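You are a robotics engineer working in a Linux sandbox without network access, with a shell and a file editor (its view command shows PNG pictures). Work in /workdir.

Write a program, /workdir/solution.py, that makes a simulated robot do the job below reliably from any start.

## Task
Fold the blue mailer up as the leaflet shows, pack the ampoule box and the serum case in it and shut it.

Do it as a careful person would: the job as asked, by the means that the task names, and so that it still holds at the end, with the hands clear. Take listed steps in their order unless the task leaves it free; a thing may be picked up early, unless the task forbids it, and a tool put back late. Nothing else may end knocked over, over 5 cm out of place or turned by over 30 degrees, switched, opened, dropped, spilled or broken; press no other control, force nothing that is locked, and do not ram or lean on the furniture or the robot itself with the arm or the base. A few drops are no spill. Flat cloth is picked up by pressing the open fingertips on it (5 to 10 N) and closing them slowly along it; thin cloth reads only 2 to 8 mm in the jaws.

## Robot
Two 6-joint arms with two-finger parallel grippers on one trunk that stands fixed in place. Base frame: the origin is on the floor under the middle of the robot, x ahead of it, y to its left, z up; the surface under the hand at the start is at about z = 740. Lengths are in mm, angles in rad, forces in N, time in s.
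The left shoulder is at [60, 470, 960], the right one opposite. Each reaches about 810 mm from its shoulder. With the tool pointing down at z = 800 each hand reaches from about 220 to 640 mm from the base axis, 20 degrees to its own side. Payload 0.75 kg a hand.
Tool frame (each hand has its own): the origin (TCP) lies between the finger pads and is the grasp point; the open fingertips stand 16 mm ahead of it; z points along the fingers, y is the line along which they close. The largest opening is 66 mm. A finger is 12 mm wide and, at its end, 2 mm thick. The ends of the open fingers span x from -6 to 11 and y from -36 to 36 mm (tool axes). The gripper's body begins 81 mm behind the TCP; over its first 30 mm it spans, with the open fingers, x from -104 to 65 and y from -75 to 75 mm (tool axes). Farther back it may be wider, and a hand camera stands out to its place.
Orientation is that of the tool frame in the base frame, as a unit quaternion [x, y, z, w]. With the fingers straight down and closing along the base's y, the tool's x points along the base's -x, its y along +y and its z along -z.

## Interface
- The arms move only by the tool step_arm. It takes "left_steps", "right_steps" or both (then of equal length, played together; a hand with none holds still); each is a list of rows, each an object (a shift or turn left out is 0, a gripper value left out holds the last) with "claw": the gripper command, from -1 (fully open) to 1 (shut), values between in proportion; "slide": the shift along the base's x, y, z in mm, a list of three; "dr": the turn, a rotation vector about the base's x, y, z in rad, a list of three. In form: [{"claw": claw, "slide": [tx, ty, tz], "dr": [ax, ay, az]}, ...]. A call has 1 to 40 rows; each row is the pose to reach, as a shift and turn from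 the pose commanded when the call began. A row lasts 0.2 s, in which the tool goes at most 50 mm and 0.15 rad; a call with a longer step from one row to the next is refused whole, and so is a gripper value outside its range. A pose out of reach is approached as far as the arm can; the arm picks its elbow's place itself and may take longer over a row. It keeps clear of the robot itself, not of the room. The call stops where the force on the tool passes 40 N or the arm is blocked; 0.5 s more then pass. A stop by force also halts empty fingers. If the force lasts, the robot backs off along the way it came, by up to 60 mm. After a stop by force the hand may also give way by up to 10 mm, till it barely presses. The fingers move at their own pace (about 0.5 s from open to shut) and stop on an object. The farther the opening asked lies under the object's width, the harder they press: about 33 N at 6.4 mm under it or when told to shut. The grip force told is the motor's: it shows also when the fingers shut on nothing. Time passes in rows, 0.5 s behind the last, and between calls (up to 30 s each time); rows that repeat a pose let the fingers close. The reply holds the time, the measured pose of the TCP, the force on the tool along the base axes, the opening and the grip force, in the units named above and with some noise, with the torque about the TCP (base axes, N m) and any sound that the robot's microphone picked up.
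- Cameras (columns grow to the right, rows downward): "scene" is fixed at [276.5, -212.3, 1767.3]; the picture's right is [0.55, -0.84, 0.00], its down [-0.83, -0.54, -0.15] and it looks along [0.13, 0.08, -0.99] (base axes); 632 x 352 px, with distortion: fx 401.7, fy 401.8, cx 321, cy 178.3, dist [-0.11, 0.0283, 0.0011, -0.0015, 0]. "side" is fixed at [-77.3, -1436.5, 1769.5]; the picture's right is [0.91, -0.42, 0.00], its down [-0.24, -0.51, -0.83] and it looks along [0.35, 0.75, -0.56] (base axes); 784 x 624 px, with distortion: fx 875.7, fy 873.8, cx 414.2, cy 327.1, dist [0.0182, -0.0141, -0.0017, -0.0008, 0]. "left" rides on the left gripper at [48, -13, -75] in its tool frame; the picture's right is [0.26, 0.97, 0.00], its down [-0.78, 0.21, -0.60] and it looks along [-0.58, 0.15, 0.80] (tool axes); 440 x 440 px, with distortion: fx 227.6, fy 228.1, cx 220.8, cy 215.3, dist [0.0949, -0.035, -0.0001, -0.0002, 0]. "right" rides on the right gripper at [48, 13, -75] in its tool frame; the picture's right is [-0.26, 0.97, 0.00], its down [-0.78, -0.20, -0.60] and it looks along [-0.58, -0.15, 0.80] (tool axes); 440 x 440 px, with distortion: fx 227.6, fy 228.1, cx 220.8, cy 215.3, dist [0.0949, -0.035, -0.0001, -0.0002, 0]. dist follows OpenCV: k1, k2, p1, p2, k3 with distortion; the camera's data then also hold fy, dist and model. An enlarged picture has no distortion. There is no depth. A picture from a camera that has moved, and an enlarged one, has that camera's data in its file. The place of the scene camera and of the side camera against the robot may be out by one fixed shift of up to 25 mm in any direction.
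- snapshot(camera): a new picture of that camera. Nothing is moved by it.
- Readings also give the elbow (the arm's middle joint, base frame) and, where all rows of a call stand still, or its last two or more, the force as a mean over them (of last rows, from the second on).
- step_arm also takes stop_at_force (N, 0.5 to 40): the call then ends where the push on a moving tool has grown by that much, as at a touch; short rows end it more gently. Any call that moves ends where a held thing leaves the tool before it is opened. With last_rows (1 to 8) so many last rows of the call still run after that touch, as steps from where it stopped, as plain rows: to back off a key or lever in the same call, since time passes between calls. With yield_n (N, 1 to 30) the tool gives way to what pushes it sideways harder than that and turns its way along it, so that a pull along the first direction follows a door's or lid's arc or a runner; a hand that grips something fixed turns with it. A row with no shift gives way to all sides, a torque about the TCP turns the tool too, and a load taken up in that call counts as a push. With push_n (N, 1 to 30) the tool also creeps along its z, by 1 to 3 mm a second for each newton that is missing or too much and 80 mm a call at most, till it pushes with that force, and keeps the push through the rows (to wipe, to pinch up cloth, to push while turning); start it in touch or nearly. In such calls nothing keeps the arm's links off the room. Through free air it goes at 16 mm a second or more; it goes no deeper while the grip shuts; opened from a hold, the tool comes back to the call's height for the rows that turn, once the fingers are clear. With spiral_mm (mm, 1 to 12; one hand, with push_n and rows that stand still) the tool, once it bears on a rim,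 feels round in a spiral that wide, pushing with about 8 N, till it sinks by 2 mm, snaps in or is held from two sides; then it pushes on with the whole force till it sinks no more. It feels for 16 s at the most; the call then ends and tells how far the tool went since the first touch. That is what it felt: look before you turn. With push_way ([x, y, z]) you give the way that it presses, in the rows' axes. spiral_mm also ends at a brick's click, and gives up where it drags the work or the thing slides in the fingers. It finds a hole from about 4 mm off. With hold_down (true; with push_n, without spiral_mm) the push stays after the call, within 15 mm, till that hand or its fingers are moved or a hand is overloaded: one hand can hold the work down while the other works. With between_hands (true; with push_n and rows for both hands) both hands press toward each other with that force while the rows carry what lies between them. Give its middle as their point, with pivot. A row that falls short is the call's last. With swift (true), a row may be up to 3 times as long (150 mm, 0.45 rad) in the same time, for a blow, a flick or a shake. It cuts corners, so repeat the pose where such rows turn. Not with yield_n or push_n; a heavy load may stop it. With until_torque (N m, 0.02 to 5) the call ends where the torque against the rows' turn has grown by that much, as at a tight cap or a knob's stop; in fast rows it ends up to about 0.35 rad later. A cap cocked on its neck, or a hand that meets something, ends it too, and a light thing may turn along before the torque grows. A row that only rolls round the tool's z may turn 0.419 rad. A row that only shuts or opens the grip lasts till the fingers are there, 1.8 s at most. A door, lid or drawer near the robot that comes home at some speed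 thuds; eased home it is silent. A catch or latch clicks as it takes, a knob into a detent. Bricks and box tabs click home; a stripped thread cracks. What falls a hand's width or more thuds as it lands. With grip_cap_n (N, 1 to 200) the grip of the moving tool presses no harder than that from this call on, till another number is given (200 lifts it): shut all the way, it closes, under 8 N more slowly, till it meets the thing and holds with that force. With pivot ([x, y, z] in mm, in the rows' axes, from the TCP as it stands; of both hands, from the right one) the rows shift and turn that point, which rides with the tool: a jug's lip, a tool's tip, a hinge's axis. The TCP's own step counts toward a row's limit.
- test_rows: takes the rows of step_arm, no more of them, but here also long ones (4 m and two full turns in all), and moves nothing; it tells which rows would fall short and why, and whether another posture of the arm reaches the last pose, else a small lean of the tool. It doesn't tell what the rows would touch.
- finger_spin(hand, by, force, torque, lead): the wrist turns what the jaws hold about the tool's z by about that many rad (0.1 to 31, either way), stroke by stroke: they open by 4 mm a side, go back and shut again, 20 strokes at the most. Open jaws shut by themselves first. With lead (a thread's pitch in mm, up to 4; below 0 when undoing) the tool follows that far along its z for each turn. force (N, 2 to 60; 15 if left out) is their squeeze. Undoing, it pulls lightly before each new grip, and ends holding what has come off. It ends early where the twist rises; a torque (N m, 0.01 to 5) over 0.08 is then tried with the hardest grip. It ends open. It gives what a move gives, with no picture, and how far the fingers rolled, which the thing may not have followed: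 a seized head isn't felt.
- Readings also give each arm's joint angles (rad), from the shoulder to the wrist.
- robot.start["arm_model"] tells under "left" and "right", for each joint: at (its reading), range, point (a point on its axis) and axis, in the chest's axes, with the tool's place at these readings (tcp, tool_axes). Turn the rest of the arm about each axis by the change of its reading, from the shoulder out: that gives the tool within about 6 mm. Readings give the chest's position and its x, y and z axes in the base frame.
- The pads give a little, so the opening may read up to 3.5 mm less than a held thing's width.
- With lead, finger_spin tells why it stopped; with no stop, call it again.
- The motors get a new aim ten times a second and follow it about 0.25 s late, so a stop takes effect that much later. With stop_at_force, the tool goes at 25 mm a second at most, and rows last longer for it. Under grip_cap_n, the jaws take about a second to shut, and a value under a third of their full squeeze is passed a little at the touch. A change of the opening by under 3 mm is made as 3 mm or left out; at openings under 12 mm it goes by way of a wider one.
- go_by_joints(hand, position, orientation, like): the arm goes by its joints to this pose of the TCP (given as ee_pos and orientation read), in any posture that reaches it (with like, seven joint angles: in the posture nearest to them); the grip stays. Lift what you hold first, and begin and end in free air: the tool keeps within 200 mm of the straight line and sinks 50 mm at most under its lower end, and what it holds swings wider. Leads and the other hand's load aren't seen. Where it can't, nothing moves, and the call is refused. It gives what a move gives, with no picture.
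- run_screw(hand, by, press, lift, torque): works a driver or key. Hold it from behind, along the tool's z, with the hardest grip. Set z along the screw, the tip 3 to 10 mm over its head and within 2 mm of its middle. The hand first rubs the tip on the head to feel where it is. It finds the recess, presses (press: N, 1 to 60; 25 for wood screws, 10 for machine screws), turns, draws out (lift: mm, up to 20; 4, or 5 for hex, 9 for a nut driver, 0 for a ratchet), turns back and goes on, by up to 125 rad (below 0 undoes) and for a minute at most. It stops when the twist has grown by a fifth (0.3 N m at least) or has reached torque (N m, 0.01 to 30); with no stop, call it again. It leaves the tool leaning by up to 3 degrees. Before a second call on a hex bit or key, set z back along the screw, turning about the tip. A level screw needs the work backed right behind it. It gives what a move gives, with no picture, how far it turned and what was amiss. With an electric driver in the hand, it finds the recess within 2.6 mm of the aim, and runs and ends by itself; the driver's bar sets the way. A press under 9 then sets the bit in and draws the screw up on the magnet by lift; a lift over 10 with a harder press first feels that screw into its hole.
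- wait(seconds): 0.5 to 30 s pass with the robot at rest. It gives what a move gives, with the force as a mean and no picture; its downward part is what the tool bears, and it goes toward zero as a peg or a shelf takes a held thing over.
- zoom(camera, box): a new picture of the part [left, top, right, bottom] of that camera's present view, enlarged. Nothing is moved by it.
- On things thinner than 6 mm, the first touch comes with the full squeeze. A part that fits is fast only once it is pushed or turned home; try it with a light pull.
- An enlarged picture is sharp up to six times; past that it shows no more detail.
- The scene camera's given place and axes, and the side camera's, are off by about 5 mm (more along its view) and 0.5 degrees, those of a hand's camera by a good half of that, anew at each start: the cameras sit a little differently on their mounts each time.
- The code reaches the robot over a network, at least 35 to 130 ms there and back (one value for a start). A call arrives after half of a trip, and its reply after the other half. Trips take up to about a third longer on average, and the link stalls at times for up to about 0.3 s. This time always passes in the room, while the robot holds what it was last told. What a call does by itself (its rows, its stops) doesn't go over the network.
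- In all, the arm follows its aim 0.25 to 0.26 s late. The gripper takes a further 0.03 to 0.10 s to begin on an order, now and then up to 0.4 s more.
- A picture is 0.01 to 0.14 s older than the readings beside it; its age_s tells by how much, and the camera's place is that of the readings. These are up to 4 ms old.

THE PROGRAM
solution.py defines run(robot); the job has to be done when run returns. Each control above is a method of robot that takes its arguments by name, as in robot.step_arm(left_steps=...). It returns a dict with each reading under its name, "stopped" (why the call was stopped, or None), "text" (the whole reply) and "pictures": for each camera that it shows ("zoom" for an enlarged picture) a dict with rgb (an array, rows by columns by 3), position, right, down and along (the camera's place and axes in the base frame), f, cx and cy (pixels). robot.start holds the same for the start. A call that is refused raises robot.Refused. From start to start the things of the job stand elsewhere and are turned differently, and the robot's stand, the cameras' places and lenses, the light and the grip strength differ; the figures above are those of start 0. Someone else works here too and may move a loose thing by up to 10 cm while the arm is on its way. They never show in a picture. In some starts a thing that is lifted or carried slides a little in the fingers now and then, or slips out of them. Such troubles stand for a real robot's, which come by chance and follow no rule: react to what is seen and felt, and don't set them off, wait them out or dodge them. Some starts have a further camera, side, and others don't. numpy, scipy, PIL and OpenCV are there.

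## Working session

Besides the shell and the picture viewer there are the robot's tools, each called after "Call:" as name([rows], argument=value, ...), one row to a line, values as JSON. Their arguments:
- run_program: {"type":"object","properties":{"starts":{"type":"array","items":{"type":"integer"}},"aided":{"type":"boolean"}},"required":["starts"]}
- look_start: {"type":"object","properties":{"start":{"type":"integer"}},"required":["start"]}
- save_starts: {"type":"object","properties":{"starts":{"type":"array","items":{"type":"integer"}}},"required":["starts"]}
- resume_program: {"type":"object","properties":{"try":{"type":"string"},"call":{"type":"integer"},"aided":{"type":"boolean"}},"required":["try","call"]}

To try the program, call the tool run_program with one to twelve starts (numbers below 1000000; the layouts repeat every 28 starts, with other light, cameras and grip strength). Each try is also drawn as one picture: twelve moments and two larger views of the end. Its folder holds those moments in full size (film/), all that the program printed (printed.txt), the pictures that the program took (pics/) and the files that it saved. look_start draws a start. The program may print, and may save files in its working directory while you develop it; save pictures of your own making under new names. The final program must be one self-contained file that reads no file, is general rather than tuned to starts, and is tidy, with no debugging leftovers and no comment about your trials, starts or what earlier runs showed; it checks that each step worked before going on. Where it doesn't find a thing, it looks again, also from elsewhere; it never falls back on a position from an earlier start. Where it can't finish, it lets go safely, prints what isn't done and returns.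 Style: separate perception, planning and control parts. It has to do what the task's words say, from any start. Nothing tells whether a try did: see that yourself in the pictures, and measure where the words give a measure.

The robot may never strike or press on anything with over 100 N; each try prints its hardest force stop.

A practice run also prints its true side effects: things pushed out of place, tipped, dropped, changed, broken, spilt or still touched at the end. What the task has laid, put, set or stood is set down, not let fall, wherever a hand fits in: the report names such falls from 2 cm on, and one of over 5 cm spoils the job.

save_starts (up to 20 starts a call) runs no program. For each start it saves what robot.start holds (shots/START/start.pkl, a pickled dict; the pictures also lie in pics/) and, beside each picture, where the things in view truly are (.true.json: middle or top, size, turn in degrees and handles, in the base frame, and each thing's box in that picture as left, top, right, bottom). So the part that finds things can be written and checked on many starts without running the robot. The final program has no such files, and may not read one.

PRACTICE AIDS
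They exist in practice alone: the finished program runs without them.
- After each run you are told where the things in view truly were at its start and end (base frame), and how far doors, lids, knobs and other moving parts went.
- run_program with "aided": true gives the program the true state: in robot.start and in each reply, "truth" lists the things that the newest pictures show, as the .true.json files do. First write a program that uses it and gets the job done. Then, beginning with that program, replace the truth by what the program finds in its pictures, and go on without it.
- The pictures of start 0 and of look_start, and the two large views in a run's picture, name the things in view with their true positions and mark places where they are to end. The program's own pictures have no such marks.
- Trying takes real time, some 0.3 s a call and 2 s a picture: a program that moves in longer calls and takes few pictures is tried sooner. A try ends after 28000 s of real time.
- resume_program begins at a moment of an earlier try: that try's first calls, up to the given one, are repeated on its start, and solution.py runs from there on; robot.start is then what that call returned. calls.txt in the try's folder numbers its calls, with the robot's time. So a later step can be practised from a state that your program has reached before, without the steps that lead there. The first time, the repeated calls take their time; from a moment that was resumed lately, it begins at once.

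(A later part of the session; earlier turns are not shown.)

```bash
cd /workdir/dev/v2; wc -l *.py; cat a_math.py b_model.py
```

```text
   184 a_math.py
   172 b_model.py
   444 c_see.py
    11 crop.py
   589 d_plan.py
    75 dry.py
   151 e_control.py
   489 f_job.py
    12 mk.py
    20 show.py
     4 sub.py
    34 t_cal.py
    39 t_cal2.py
    33 t_cal3.py
    28 t_cal4.py
    19 t_follow.py
     8 t_reach.py
    16 t_roll.py
    17 t_see.py
    15 t_slid.py
    10 t_van.py
    13 t_wing.py
   147 z_dev.py
  2530 total
"""Folds the blue mailer, packs the ampoule box and the serum case in it and shuts it.

Parts: geometry, models of the arms and things, perception, planning, control, and the job itself.
Lengths are in mm and forces in N; crease angles, tilts and headings are in degrees, joint angles in rad.
"""
import contextlib
import itertools
import math

import cv2
import numpy as np
from scipy.optimize import minimize
from scipy.spatial import cKDTree
from scipy.spatial.transform import Rotation as Rot

# ====================================================================== geometry

HANDS = ('left', 'right')
SIDE = {'left': 1.0, 'right': -1.0}
OTHER = {'left': 'right', 'right': 'left'}
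EX, EY, UP = np.eye(3)
rad, deg = math.radians, math.degrees


def unit(v):
    v = np.asarray(v, float)
    return v / np.linalg.norm(v)


def spin(vector):
    return cv2.Rodrigues(np.array(vector, float))[0]


def rot(axis, angle):
    return spin(unit(axis) * angle)


def rotvec(R):
    return Rot.from_matrix(R).as_rotvec()


def frame(R=None, p=None):
    T = np.eye(4)
    if R is not None:
        T[:3, :3] = R
    if p is not None:
        T[:3, 3] = p
    return T


def inv(T):
    return frame(T[:3, :3].T, -T[:3, :3].T @ T[:3, 3])


def apply(T, pts):
    return np.asarray(pts, float) @ T[:3, :3].T + T[:3, 3]


def shifted(T, d):
    return frame(T[:3, :3], T[:3, 3] + np.asarray(d, float))


def turn_about(point, axis, angle):
    R = rot(axis, angle)
    point = np.asarray(point, float)
    return frame(R, point - R @ point)


def nudge(x):
    return frame(spin(x[3:6]), x[:3])


def blend(A, B, t):
    R = spin(rotvec(B[:3, :3] @ A[:3, :3].T) * t) @ A[:3, :3]
    return frame(R, A[:3, 3] + t * (B[:3, 3] - A[:3, 3]))


def gap(A, B):
    return np.linalg.norm(A[:3, 3] - B[:3, 3]), np.linalg.norm(rotvec(A[:3, :3] @ B[:3, :3].T))


def axes(z, y):
    """Tool rotation with the fingers along z, closing as nearly as possible along y."""
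    z = unit(z)
    x = unit(np.cross(y, z))
    return np.column_stack([x, np.cross(z, x), z])


def wrap(a):
    return (a + math.pi) % (2 * math.pi) - math.pi


def heading(T):
    return deg(math.atan2(T[1, 0], T[0, 0]))


def lying(x, y, z, yaw):
    return frame(rot(UP, rad(yaw)), [x, y, z])


def line(A, B, step=30.0, turn=0.12):
    distance, angle = gap(A, B)
    n = max(1, math.ceil(distance / step), math.ceil(angle / turn))
    return [blend(A, B, (i + 1) / n) for i in range(n)]


def polyline(A, poses, step=30.0):
    return [T for start, end in zip([A] + poses, poses) for T in line(start, end, step)]


def dense(keys, n):
    """Rows of numbers with n steps from each given row to the next."""
    keys = np.array(keys, float)
    t = np.arange((len(keys) - 1) * n + 1) / n
    return np.column_stack([np.interp(t, np.arange(len(keys)), column) for column in keys.T])


# ====================================================================== models

class Kinematics:
    """Closed-form model of one arm: yaw, two pitches and a spherical wrist."""
    LOW = np.array([-3.054, -1.815, 0.035, -3.054, -1.832, -3.054])
    HIGH = np.array([3.054, 1.221, 3.106, 3.054, 2.199, 3.054])
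    TO_TOOL = np.array([[0.0, 0, 1], [0, 1, 0], [-1, 0, 0]])

    def __init__(self, hand):
        self.sign = np.array([-SIDE[hand], 1, 1, -SIDE[hand], 1, -SIDE[hand]])
        self.shoulder = np.array([60.0, 470.0 * SIDE[hand], 960.0])
        self.upper, self.bend, self.fore, self.tool = math.hypot(60, 300), math.atan2(60, 300), 300.0, 199.7

    def links(self, q):
        """The elbow's place, the wrist's place and the tool's pose."""
        a = q * self.sign
        R1 = rot(UP, a[0])
        elbow = self.shoulder + R1 @ rot(EY, a[1] + self.bend) @ [0, 0, self.upper]
        R3 = R1 @ rot(EY, a[1] + a[2] - math.pi / 2)
        wrist = elbow + R3[:, 0] * self.fore
        R = R3 @ rot(EX, a[3]) @ rot(EY, a[4]) @ rot(EX, a[5]) @ self.TO_TOOL
        return elbow, wrist, frame(R, wrist + R[:, 2] * self.tool)

    def forward(self, q):
        return self.links(q)[2]

    def solutions(self, T):
        w = T[:3, 3] - T[:3, 2] * self.tool - self.shoulder
        r, d = math.hypot(w[0], w[1]), np.linalg.norm(w)
        if d >= self.upper + self.fore - 0.5 or d < 60:
            return []
        lift = math.acos((self.upper ** 2 + d * d - self.fore ** 2) / (2 * self.upper * d))
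        knee = math.acos((self.upper ** 2 + self.fore ** 2 - d * d) / (2 * self.upper * self.fore))
        a0 = math.atan2(w[1], w[0])
        a1 = math.atan2(r, w[2]) - lift - self.bend
        a2 = math.pi - knee + self.bend
        M = (rot(UP, a0) @ rot(EY, a1 + a2 - math.pi / 2)).T @ T[:3, :3] @ self.TO_TOOL.T
        out = []
        for s in (1, -1):
            a4 = s * math.acos(np.clip(M[0, 0], -1, 1))
            a3 = math.atan2(s * M[1, 0], -s * M[2, 0])
            a5 = math.atan2(s * M[0, 1], s * M[0, 2])
            out.append(np.array([a0, a1, a2, a3, a4, a5]) * self.sign)
        return out

    def torques(self, q, force):
        """Joint torques (N m) that make the fingertips exert the force."""
        tips = np.array([apply(self.forward(q + d), [0, 0, 16]) for d in np.vstack([np.zeros(6), np.eye(6) * 1e-4])])
        return (tips[1:] - tips[0]) @ force * 10

    def margin(self, q):
        """How far the nearest joint limit is."""
        return float(np.min(np.minimum(q - self.LOW, self.HIGH - q)))

    def follow(self, q, poses):
        """Joint path along the poses from q; None where it leaves the reach or jumps."""
        out = []
        for T in poses:
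            found = [q + wrap(s - q) for s in self.solutions(T)]
            if not found:
                return None
            q = min(found, key=lambda s: np.abs(s - q).sum())
            out.append(q)
        return np.array(out)


ARMS = {h: Kinematics(h) for h in HANDS}

TABLE_Z = 740.0
BOARD = 3.0
BLUE, CUT, CLEAR = 0, 1, 2


def cross2(a, b):
    return a[..., 0] * b[..., 1] - a[..., 1] * b[..., 0]


class Panel:
    """One stiff panel of the blank, in the flat blank's frame: X to the right, Y towards the lid, Z up."""

    def __init__(self, parent, hinge, outward, outline, holes=()):
        self.parent, self.outward = parent, np.array([*outward, 0.0])
        self.hinge = np.array([*hinge, BOARD / 2])
        self.axis = np.cross(self.outward, UP)
        rings = [np.array(ring, float) for ring in (outline, *holes)]
        self.outline = np.column_stack([rings[0], np.full(len(outline), BOARD / 2)])
        self.low, self.high = np.append(rings[0].min(0), 0), np.append(rings[0].max(0), BOARD)
        self.starts = np.vstack(rings)
        self.spans = np.vstack([np.roll(ring, -1, 0) - ring for ring in rings])
        self.sides = np.full(len(self.starts), CUT)
        self.corner = self.low[:2] - 2
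        self.mask = np.zeros((np.ptp(rings[0], axis=0)[::-1] * 4 + 16).astype(int), np.uint8)
        for k, ring in enumerate(rings):
            cv2.fillPoly(self.mask, [np.round(((ring - self.corner) * 4 - 0.5) * 16).astype(np.int32)], int(k == 0), shift=4)
        self.away = cv2.distanceTransform(1 - self.mask, cv2.DIST_L2, 5) / 4
        points, tangents = [], []
        for start, span in zip(self.starts, self.spans):
            n = int(np.linalg.norm(span) / 4)
            for t, z in itertools.product((np.arange(n) + 0.5) / max(n, 1), (0.0, BOARD)):
                points.append([*(start + t * span), z])
                tangents.append([*unit(span), 0.0])
        self.points, self.tangents = np.array(points), np.array(tangents)

    def join(self, child):
        """Marks the sides along the child's crease: they show blue, not cut board."""
        off = [np.abs((ends - child.hinge[:2]) @ child.outward[:2]) for ends in (self.starts, self.starts + self.spans)]
        self.sides[np.maximum(*off) < 2.2] = BLUE

    def cell(self, pts):
        at = (pts[:, :2] - self.corner) * 4
        return at, np.clip(at, 0, np.array(self.mask.shape[::-1]) - 1).astype(int)

    def distance(self, pts):
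        at, i = self.cell(pts)
        aside = self.away[i[:, 1], i[:, 0]] + np.maximum(np.linalg.norm(at - i, axis=1) - 1.5, 0) / 4
        return np.hypot(aside, np.maximum(np.abs(pts[:, 2] - BOARD / 2) - BOARD / 2, 0))

    def meet(self, eye, rays):
        """The rays that may meet the panel: their numbers, the multiple of their length at which they do, and what they meet."""
        rays = np.where(np.abs(rays) < 1e-9, 1e-9, rays)
        a, b = (self.low - eye) / rays, (self.high - eye) / rays
        enter, leave = np.minimum(a, b), np.maximum(a, b)
        which = np.flatnonzero(np.maximum(enter.max(1), 0) < leave.min(1))
        rays, enter, leave = rays[which], enter[which, 2], leave[which, 2]
        _, i = self.cell(eye + rays * enter[:, None])
        on_face = (self.mask[i[:, 1], i[:, 0]] > 0) & (enter > 0)
        offset, turn = self.starts - eye[:2], cross2(rays[:, None], self.spans) + 1e-12
        t, s = cross2(offset, self.spans) / turn, cross2(offset, rays[:, None]) / turn
        t = np.where((s >= 0) & (s <= 1) & (t > np.maximum(enter, 0)[:, None]) & (t < leave[:, None]), t, np.inf)
        return which, np.where(on_face, enter, t.min(1)), np.where(on_face, BLUE, self.sides[t.argmin(1)])


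def build_blank():
    def both(half):
        return half + [(-x, y) for x, y in half[::-1]]

    def flip(points, sx, sy=1):
        return [(sx * x, sy * y) for x, y in points]

    slot = [(85.1, 18.7), (89.6, 18.7), (89.6, 43.6), (85.1, 43.6)]
    ear = [(90, 62.6), (143, 62.9), (145.9, 65.9), (145.9, 102.6), (121.5, 116.6), (90, 118.7)]
    wing = [(82, 123.6), (90.2, 124.7), (101.1, 131.2), (112, 141.6), (123.5, 156), (134.8, 172.7), (134.8, 211), (82, 229.9)]
    tab = [(221.6, 18.9), (224.8, 21.5), (224.8, 40.7), (221.6, 43.3)]
    panels = {
        'base': Panel(None, (0, 0), (1, 0), both([(93.2, -59.0), (93.2, 59.0)]), [flip(slot, a, b) for a in (1, -1) for b in (1, -1)]),
        'front': Panel('base', (0, -59.0), (0, -1), both([(91.3, -59.0), (91.3, -120.9), (11, -120.9), (9.5, -115.4), (5.5, -111.4), (0.1, -110)])),
        'back': Panel('base', (0, 59.0), (0, 1), both([(91.3, 59.0), (91.3, 121.1)])),
        'lid': Panel('back', (0, 120.0), (0, 1), both([(83.3, 120.0), (83.3, 236.2)])),
        'tuck': Panel('lid', (0, 234.9), (0, 1), both([(78, 234.9), (77.9, 267.2), (76.5, 276.1), (71.6, 284.1), (63.8, 289.3), (55, 291)]))}
    for hand in HANDS:
        s = -SIDE[hand]
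        panels[hand + ' front ear'] = Panel('front', (s * 89.8, 0), (s, 0), flip(ear, s, -1))
        panels[hand + ' back ear'] = Panel('back', (s * 89.8, 0), (s, 0), flip(ear, s))
        panels[hand + ' wing'] = Panel('lid', (s * 81.6, 0), (s, 0), flip(wing, s))
        panels[hand + ' outer'] = Panel('base', (s * 93.2, 0), (s, 0), flip([(93.2, -60.7), (156.1, -60.7), (156.1, 60.7), (93.2, 60.7)], s))
        panels[hand + ' top'] = Panel(hand + ' outer', (s * 154.4, 0), (s, 0), flip([(154.4, -56.6), (161.1, -56.6), (161.1, 56.6), (154.4, 56.6)], s))
        panels[hand + ' inner'] = Panel(hand + ' top', (s * 161.1, 0), (s, 0),
                                        flip([(161.1, -56.5), (221.6, -53.5)] + flip(tab, 1, -1)[::-1] + tab + [(221.6, 53.5), (161.1, 56.5)], s))
    for panel in panels.values():
        if panel.parent:
            panel.join(panel)
            panels[panel.parent].join(panel)
    return panels


PANELS = build_blank()
NAMES = list(PANELS)
EDGE_PANEL = np.concatenate([[i] * len(p.points) for i, p in enumerate(PANELS.values())])
EDGE_POINT = np.vstack([p.points for p in PANELS.values()])
EDGE_TANGENT = np.vstack([p.tangents for p in PANELS.values()])


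def carried_by(creases):
    """The panels that move when the given creases bend."""
    moving = set(creases)
    for name, panel in PANELS.items():
        if panel.parent in moving:
            moving.add(name)
    return [name for name in NAMES if name in moving]


class Mailer:
    """Where the mailer lies (T) and how far each panel's crease is folded (0 is flat)."""

    def __init__(self, T, angles=None):
        self.T = T
        self.angles = dict(angles or {name: 0.0 for name in PANELS})

    def folded(self, changes):
        return Mailer(self.T, {**self.angles, **changes})

    def placed(self, T):
        return Mailer(T, self.angles)

    def moved(self, x):
        return self.placed(self.T @ nudge([x[0], x[1], 0, 0, 0, x[2]]))

    def frames(self):
        out = {}
        for name, p in PANELS.items():
            out[name] = self.T if p.parent is None else out[p.parent] @ turn_about(p.hinge, p.axis, rad(self.angles[name]))
        return out

    def outlines(self):
        return [apply(T, PANELS[name].outline) for name, T in self.frames().items()]

    def middle(self, names):
        outlines = dict(zip(NAMES, self.outlines()))
        return np.mean([outlines[name].mean(0) for name in names], axis=0)

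    def distance(self, pts):
        return np.min([PANELS[name].distance(apply(inv(T), pts)) for name, T in self.frames().items()], axis=0)

    def cast(self, eye, rays):
        """What each ray from the eye meets first (BLUE, CUT or CLEAR), and at what multiple of its length."""
        kind, depth = np.full(len(rays), CLEAR), np.full(len(rays), np.inf)
        for name, T in self.frames().items():
            which, t, met = PANELS[name].meet(apply(inv(T), eye), rays @ T[:3, :3])
            nearer = t < depth[which]
            kind[which[nearer]], depth[which[nearer]] = met[nearer], t[nearer]
        return kind, depth


GOODS = {'ampoule box': (95.0, 52.0, 18.0), 'serum case': (91.0, 51.0, 18.0)}


class Block:
    """A thing to pack: the pose of its middle, and its length, width and height as it lies."""
    CORNERS = np.array(list(itertools.product((-0.5, 0.5), repeat=3)))

    def __init__(self, T, size):
        self.T, self.size = T, np.array(size, float)

    def corners(self):
        return apply(self.T, self.CORNERS * self.size)

    def facing(self, other):
        """The same block, with its frame turned the way that is nearer to the other's."""
        return self if self.T[:3, 0] @ other.T[:3, 0] > 0 else Block(self.T @ lying(0, 0, 0, 180), self.size)
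```

```bash
cd /workdir/dev/v2; cat d_plan.py | head -330
```

```text
# ====================================================================== planning

OPEN, SHUT = 66.0, 0.0
WALL_TOP = 65.0


class Unreachable(Exception):
    pass


def shell(near, far, pitch=11.0):
    """Points on the sides and ends of a tapered block between two rectangles (x0, x1, y0, y1, z)."""
    near, far, out = np.array(near, float), np.array(far, float), []
    layers = math.ceil(abs(near[4] - far[4]) / pitch) + 1
    for k, t in enumerate(np.linspace(0, 1, layers)):
        x0, x1, y0, y1, z = near + t * (far - near)
        xs, ys = (np.linspace(a, b, math.ceil(abs(b - a) / pitch) + 1) for a, b in ((x0, x1), (y0, y1)))
        out += [(x, y, z) for x in xs for y in ys if k in (0, layers - 1) or x in (x0, x1) or y in (y0, y1)]
    return np.array(out)


FINGER = np.vstack([shell((-3, 8, 0, 2, 16), (-23, 25, 5, 26, -32)), shell((-31, 31, 7, 26, -46), (-27, 27, 7, 26, -80), 16)])
PALM = np.vstack([shell((-25, 25, -75, 75, -81), (-25, 25, -75, 75, -111), 17), shell((-104, -25, -25, 25, -81), (-104, -25, -25, 25, -135), 17),
                  shell((25, 65, -25, 25, -72), (25, 65, -25, 25, -100), 17), shell((-35, 35, -35, 35, -111), (-35, 35, -35, 35, -220), 24)])


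def hull(T, opening):
    finger = FINGER + [0, opening / 2, 0]
    return apply(T, np.vstack([finger, finger * [1, -1, 1], PALM]))


def posture(hand, T):
    """The joint angles for a pose; the wrist is always bent the same way, so that it never passes through its straight line."""
    for q in ARMS[hand].solutions(T):
        if q[4] > 0 and ARMS[hand].margin(q) > 0.02:
            return q
    raise Unreachable('the %s hand cannot reach where it has to' % hand)


def off_fixtures(pts):
    """How far points are from the robot's stand, the leaflet, and the things at the table's left end."""
    x, y, z = (pts - UP * TABLE_Z).T
    return np.min([np.maximum(x - 183, z - 92), 640 + z / 4 - x, np.maximum(330 - y, z - 90)])


def ease(hand, poses):
    """How freely the arm takes the poses: 1 where it is clear of the fixtures, its full stretch, its limits and a straight wrist."""
    arm = ARMS[hand]
    try:
        path = [posture(hand, T) for T in poses]
    except Unreachable:
        return -9.0
    slack = [(arm.upper + arm.fore - np.linalg.norm(arm.links(q)[1] - arm.shoulder)) / 20 for q in path]
    return min(1.0, *slack, *(min(arm.margin(q) / 0.15, q[4] / 0.4) for q in path), *(off_fixtures(hull(T, OPEN)) / 15 for T in poses))


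def joint_line(a, b, step=0.07):
    n = max(1, math.ceil(np.max(np.abs(b - a) * [1, 1, 1, 0.6, 0.6, 0.55]) / step))
    return a + (b - a) * (np.arange(1, n + 1) / n)[:, None]


def bearing(azimuth):
    return np.array([math.cos(rad(azimuth)), math.sin(rad(azimuth)), 0.0])


def pointing(azimuth, tilt, roll, lean=0.0):
    """Tool rotation: the fingers tilt from straight down towards the azimuth and close across it (roll 0, 180) or along it (90)."""
    along = bearing(azimuth) * math.sin(rad(tilt)) - UP * math.cos(rad(tilt))
    return rot(EX, rad(lean)) @ rot(along, rad(roll)) @ axes(along, bearing(azimuth - 90))


def rest_pose(hand):
    return frame(pointing(0, 0, 180), [330, SIDE[hand] * 430, 1020])


def lookouts(hands):
    """Hands and poses from which to look over the table."""
    for x, y, roll in ((330, 430, 180), (400, 330, 90), (400, 330, 270), (300, 150, 180)):
        for hand in hands:
            yield hand, frame(pointing(0, 0, roll), [x, SIDE[hand] * y, 1020])


class Room:
    """What a hand keeps clear of on its way: the table with what stands on and round it, the mailer and the other hand."""
    MARGIN = 25.0

    def __init__(self, hand, mailer, other_hand, load):
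        self.hand, self.mailer, self.other_hand = hand, mailer, cKDTree(other_hand)
        self.load = np.zeros((0, 3)) if load is None else load.corners()

    def clearance(self, T, opening):
        pts = np.vstack([hull(T, opening), apply(T, self.load)])
        table, other = pts[:, 2].min() - TABLE_Z - 25, self.other_hand.query(pts, distance_upper_bound=80)[0].min() - 12
        return min(table, other, off_fixtures(pts), self.mailer.distance(pts).min() if self.mailer else np.inf)

    def shortfall(self, path, opening):
        """By how much a joint path comes too near to something; near its ends it may be as near as they are."""
        poses = [ARMS[self.hand].forward(q) for q in (*path[::2], path[-1])]
        have = np.array([self.clearance(T, opening) for T in poses])
        gone = np.cumsum([0] + [gap(A, B) @ np.array([1, 80]) for A, B in zip(poses, poses[1:])])
        need = np.minimum(self.MARGIN, np.minimum(have[0] + 0.1 * gone, have[-1] + 0.1 * (gone[-1] - gone)) - 3)
        return np.max(need - have)

    def route(self, start, goal, opening):
        """A joint path from one posture to another: straight if that is free, else by a wider way."""
        arm, best = ARMS[self.hand], None
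        for out, up in ((0, 0), (0, 50), (60, 30), (0, 120), (130, 40), (100, 120), (200, 100), (0, 200)):
            try:
                via = [posture(self.hand, shifted(arm.forward(q), [0, SIDE[self.hand] * out, up])) for q in (start, goal)]
            except Unreachable:
                continue
            stops = [start, *via, goal] if out or up else [start, goal]
            path = np.vstack([start] + [joint_line(a, b) for a, b in zip(stops, stops[1:])])
            found = self.shortfall(path, opening), path[1:]
            best = found if best is None or found[0] < best[0] else best
            if best[0] <= 0:
                break
        if best is None or best[0] > 18:
            raise Unreachable('the %s hand has no free way' % self.hand)
        return best[1]

    def vantages(self, focus):
        """Poses from which the hand's camera sees a point well, the best first."""
        best = ((70, 23, 260), (115, 23, 260), (45, 15, 250), (90, 5, 250), (80, 15, 310), (60, 0, 290))
        for azimuth, tilt, distance in (*best, *itertools.product((40, 85, 15), (28, 12, 40), (300, 380))):
            R = pointing(-SIDE[self.hand] * azimuth, tilt, 180)
            T = frame(R, focus - R @ (np.array([-0.42, 0.11 * SIDE[self.hand], 0.9]) * distance + [48, -13 * SIDE[self.hand], -75]))
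            if ease(self.hand, [T]) > 0.7 and self.clearance(T, OPEN) > self.MARGIN:
                yield T


def survey_postures(hand, mailer, count=8):
    """Postures, as unlike each other as may be, in which the hand's camera looks at the flat blank."""
    arm, found = ARMS[hand], []
    for X, Y, height in ((20, -20, 190), (20, 70, 190), (130, -20, 190), (130, 70, 190), (150, 20, 230), (190, -20, 200), (90, 150, 220), (200, 60, 250)):
        if height > 190 and len(found) >= 3 * count:
            break
        for azimuth, tilt, roll in itertools.product(range(0, 360, 60 if height == 190 else 30), (10, 40), range(0, 360, 45)):
            R = pointing(azimuth, tilt, roll)
            along = R @ [-0.58, 0.15 * SIDE[hand], 0.8]
            T = frame(R, apply(mailer.T, [-SIDE[hand] * X, Y, 0]) + along / min(along[2], -0.1) * height - R @ [48, -13 * SIDE[hand], -75])
            if along[2] < -0.78 and T[2, 3] > TABLE_Z + 90 and 290 < T[0, 3] < 500:
                found += [q for q in arm.solutions(T) if arm.margin(q) > 0.2 and q[4] > 0.45 and abs(q[3]) < 1.3 and abs(q[5]) < 2.4]
    if len(found) < count:
        raise Unreachable('the %s hand cannot look at the mailer' % hand)
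    found, chosen = np.array(found), [posture(hand, rest_pose(hand))]
    for _ in range(count):
        chosen.append(found[np.argmax(np.min([np.linalg.norm((found - q) * [2, 1, 1, 1.5, 1.5, 0.6], axis=1) for q in chosen], axis=0))])
    return sorted(chosen[1:], key=lambda q: q[5] * SIDE[hand])


class Stroke:
    """Poses for a hand to pass, with the opening of the fingers and the force that they are to exert (one, or one for each pose).

    With a pace, the poses are corners of a path that is taken in steps of that length. The last pose is held for dwell more rows.
    settle marks an end in free air, where the arm's sag can be measured; cap limits the grip.
    A plan is a list of strokes; the first one is reached by any free way."""

    def __init__(self, poses, opening=None, push=None, pace=None, dwell=0, settle=False, cap=200):
        self.poses = poses if isinstance(poses, list) else [poses]
        self.opening, self.push, self.pace, self.dwell, self.settle, self.cap = opening, push, pace, dwell, settle, cap


class Bench:
    """The mailer as one hand works on it: plans are written for the right side and mirrored for the left hand."""

    def __init__(self, hand, mailer):
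        self.hand, self.mailer, self.mirror = hand, mailer, np.diag([-SIDE[hand], 1, 1])

    def name(self, part):
        return part if part in PANELS else self.hand + ' ' + part

    def angle(self, part):
        return self.mailer.angles[self.name(part)]

    def upright(self):
        return min(self.angle('back'), self.angle('front'))

    def on(self, part, point, angles):
        """Where a point of the flat blank gets to when some creases have the given angles."""
        folded = self.mailer.placed(np.eye(4)).folded({self.name(crease): angle for crease, angle in angles.items()})
        return self.mirror @ apply(folded.frames()[self.name(part)], self.mirror @ point)

    def lift(self, part, X, Y):
        """How far a point of the flat blank has risen."""
        return self.on(part, [X, Y, 0], {})[2]

    def vec(self, v):
        return self.mailer.T[:3, :3] @ self.mirror @ np.asarray(v, float)

    def pose(self, R, tip, finger=0.0):
        """The tool's pose with a fingertip, which stands that far along the tool's y, at the given point."""
        flip = self.mirror[0, 0]
        R = self.mirror @ R @ np.diag([1, flip, 1])
        return self.mailer.T @ frame(R, self.mirror @ np.asarray(tip, float) - R @ [2.5, finger * flip, 16])


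# Where a hand holds the mailer down: the point, the ways in which the fingers may stand (azimuths, tilts, roll, lean), opening, force.
HOLDS = {'outer wall': ((135, -10, 3.5), ((150, 180, 210, 240), (5, 12, 20, 28, 36), 180, 0), SHUT, 12),
         'floor side': ((55, 0, 3.5), ((180, 165, 195), (20, 28, 12, 36), 180, 0), OPEN, 15),
         'lid': ((45, 190, 3.5), ((180, 165, 150), (20, 28, 36, 44), 180, 0), OPEN, 15),
         'floor front': ((60, -35, 3.5), ((155, 170, 140), (20, 28, 12), 180, 0), 50, 15),
         'floor back': ((25, 25, 3.5), ((180, 170), (44,), 180, 0), 30, 14),
         'inner wall': ((182, -10, 3.5), ((180, 165, 195), (32, 38, 26), 180, 0), 50, 15),
         'floor middle': ((30, -5, 3.5), ((180,), (0,), 90, 10), 44, 15),
         'floor end': ((45, -3, 3.5), ((180,), (4,), 0, 6), 36, 16),
         'wall top': ((87, -20, WALL_TOP + 1), ((170,), (30, 24), 180, 0), 36, 18),
         'wall top, aslant': ((91, -18, WALL_TOP), ((176,), (48,), 180, 0), 56, 17)}


def hold_pose(bench, hold, then=np.eye(4)):
    """The pose for a hold, and its ease there and after the move 'then'."""
    point, (azimuths, tilts, roll, lean), _, _ = HOLDS[hold]
    found = []
    for tilt, azimuth in itertools.product(tilts, azimuths):
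        R = pointing(azimuth, tilt, roll, lean)
        T = bench.pose(R, point + R[:, 0] * 5.5 * np.sign(R[2, 0]))
        found.append((T, ease(bench.hand, [T, then @ T, shifted(T, UP * 110 - T[:3, 2] * 40)])))
    return max(found, key=lambda pair: pair[1])


def plan_hold(T, hold):
    opening, force = HOLDS[hold][2:]
    return [Stroke(shifted(T, UP * 100 - T[:3, 2] * 40), opening), Stroke(shifted(T, UP * 12), pace=20, settle=True),
            Stroke([shifted(T, UP * 6), T, T, T, T], push=np.outer([0, 0, 0.3, 0.7, 1], -UP * force))]


def plan_release(T, lift=10):
    return [Stroke([shifted(T, UP * lift), shifted(T, UP * lift - T[:3, 2] * 110)], pace=20)]


def slide_moves(mailer, place):
    """Moves that take the mailer to a place, keeping it as far from the leaflet as its start and its goal allow."""
    def near_edge(T):
        return np.vstack(mailer.placed(T).outlines())[:, 0].min()

    way, first, last = line(mailer.T, place, 8, 0.04), near_edge(mailer.T), near_edge(place)
    shares = np.minimum(np.arange(1, len(way) + 1) / len(way) * (2 if last < first else 1), 1)
    return [shifted(T, EX * (first + (last - first) * share - near_edge(T))) @ inv(mailer.T) for T, share in zip(way, shares)]


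def plan_slide(mailer, place):
    """For each hand the hold and its pose, and the moves that slide the mailer to a place; a hand alone only shifts it."""
    def grips(moves):
        found = {}
        for hand in HANDS:
            bench = Bench(hand, mailer)
            if not 10 < bench.angle('outer') < 80:
                hold = 'outer wall' if bench.angle('outer') < 10 else 'wall top'
                T, freedom = hold_pose(bench, hold, moves[-1])
                found.update({hand: (hold, T)} if freedom > 0.2 else {})
        return found, moves

    both = grips(slide_moves(mailer, place))
    return both if len(both[0]) == 2 else grips(slide_moves(mailer, frame(mailer.T[:3, :3], (place[:3, 3] + mailer.T[:3, 3]) / 2)))


def plan_pry(bench, flap):
    """Breaks a flat flap's crease: one finger nicks the edge off the table, then gets under it and lifts it."""
    edge, azimuth, length, top, finger, grip = {'inner': ((221.6, 0, 0), 180, 63, 48, 1, 4), 'wing': ((134.8, 192, 0), 180, 53, 31, 1, 4),
                                                'front': ((30, -121, 0), 90, 62, 39, -1, 6)}[flap]
    R, out = pointing(azimuth, 9, 90 * finger), -bearing(azimuth)

    def at(angle, off, up=0.0):
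        arc = (out * math.cos(rad(angle)) + UP * math.sin(rad(angle))) * (length + off)
        return bench.pose(R, edge - out * length + arc + UP * (1.5 + up), 33 * finger)

    plan, inward = [Stroke(at(0, 15, 80), OPEN)], -bench.vec(out)
    for cap, angles in ((grip, [2, 4]), (grip + 1, np.linspace(3, top, 9))):
        plan += [Stroke(at(0, 6, 10), pace=15, dwell=2, settle=True),
                 Stroke([at(0, 4, up) for up in (4, 0, -1.5, -1.5)], push=np.outer([0, 0, 1, 2], -UP)),
                 Stroke(at(0, 3, -1.5), 44, push=inward * 1.5 - UP * 3, dwell=4, cap=cap),
                 Stroke([at(angle, 2) for angle in angles], push=inward * 2.5, cap=cap),
                 Stroke(at(angles[-1], 10), OPEN, pace=3, dwell=2, cap=cap)]
    return plan + [Stroke(at(top, 15, 40), pace=30)]


def plan_back(bench, top):
    """Folds the back wall, with one finger under the lid's wing."""
    marks, turns = [0, 15, 80, 145], [pointing(180, 55, 90), pointing(180, 55, 90, 15), pointing(180, 45, 0), pointing(180, 45, 0, -5)]

    def at(angle):
        k = max(1, np.searchsorted(marks, angle))
        R = blend(frame(turns[k - 1]), frame(turns[k]), (angle - marks[k - 1]) / (marks[k] - marks[k - 1]))[:3, :3]
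        return bench.pose(R, bench.on('lid', [100, 192, -1], {'back': angle, 'lid': min(8, angle)}) + UP * max(0, 5 - 2 * angle), 33)

    def wedge(X, Z):
        return bench.pose(turns[0], [X, 192, Z], 33)

    first, last, aside = bench.angle('back') - 12, 0.58 * top - 26, bench.vec([90, 0, 30])
    if first < 8:
        first, plan = 1, [Stroke(wedge(165, 60), OPEN), Stroke(wedge(148, 11), pace=15, settle=True), Stroke([wedge(140, 4), wedge(100, 4)], pace=5)]
    else:
        plan = [Stroke(shifted(at(first), aside), OPEN), Stroke(at(first), pace=15)]
    angles = [angle for angle in (1, 2, 3, 4, 6, 8, 10, 12, *np.arange(15, top, 4), top) if angle >= first]
    return plan + [Stroke([at(angle) for angle in (*angles, *np.arange(top - 6, last, -6))] + [at(last)], pace=30), Stroke(shifted(at(last), aside), pace=30)]


def plan_front(bench):
    """Folds the front wall, with one finger behind it."""
    def at(tip):
        return bench.pose(pointing(90, 9, -90), tip, -33)

    def behind(angle, radius, off):
        return bench.on('front', [80, -59 - radius, 1.5 - off], {'front': angle})

    low, over = np.arange(10, 60, 5), np.arange(110, 141, 5)
    return [Stroke(at([80, -135, 90]), OPEN), Stroke([at([80, -130, 30]), at([80, -128, 10])], pace=15, settle=True), Stroke(at([80, -123, 1]), pace=5),
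            Stroke([at(behind(a, 62, 0) - UP * 9) for a in low], push=[bench.vec(EY) * np.interp(a, [35, 60], [3, 1]) for a in low]),
            Stroke([at(behind(a, 48, 2.5)) for a in (75, 90, 105)], pace=8),
            Stroke([at(behind(a, 48, 2.5)) for a in over], push=[bench.vec(behind(a, 48, -1) - behind(a, 48, 2)) for a in over]),
            Stroke([at(behind(a, 48, 2.5)) for a in range(130, 59, -10)] + [at([80, -95, 45]), at([80, -95, 120])], pace=15)]


def plan_ear(bench, wall):
    """Pokes an ear in from the side and on against its wall, with shut fingers."""
    way, azimuths = (1, [175, 175, 168]) if wall == 'back' else (-1, [178, 184, 195])

    def at(angle):
        point = [89.8 + np.interp(angle, [100, 150], [38, 32]), way * (59 + np.interp(angle, [-25, 0, 100], [46, 40, 30])), -2]
        R = pointing(np.interp(angle, [0, 90, 150], azimuths), np.interp(angle, [-12, 60, 130], [52, 57, 59]), 180)
        return bench.pose(R, bench.on(wall + ' ear', point, {wall + ' ear': angle}))

    path = [at(angle) for angle in (min(-25, bench.angle(wall + ' ear') - 20), -10, *np.linspace(5, 152, 14))]
    return [Stroke(shifted(path[0], bench.vec([50, 0, 25])), SHUT), Stroke(path[0], pace=20, settle=True), Stroke(path, pace=30),
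            Stroke(path[:7:-1] + [shifted(path[8], -path[8][:3, 2] * 80)], pace=30)]
```

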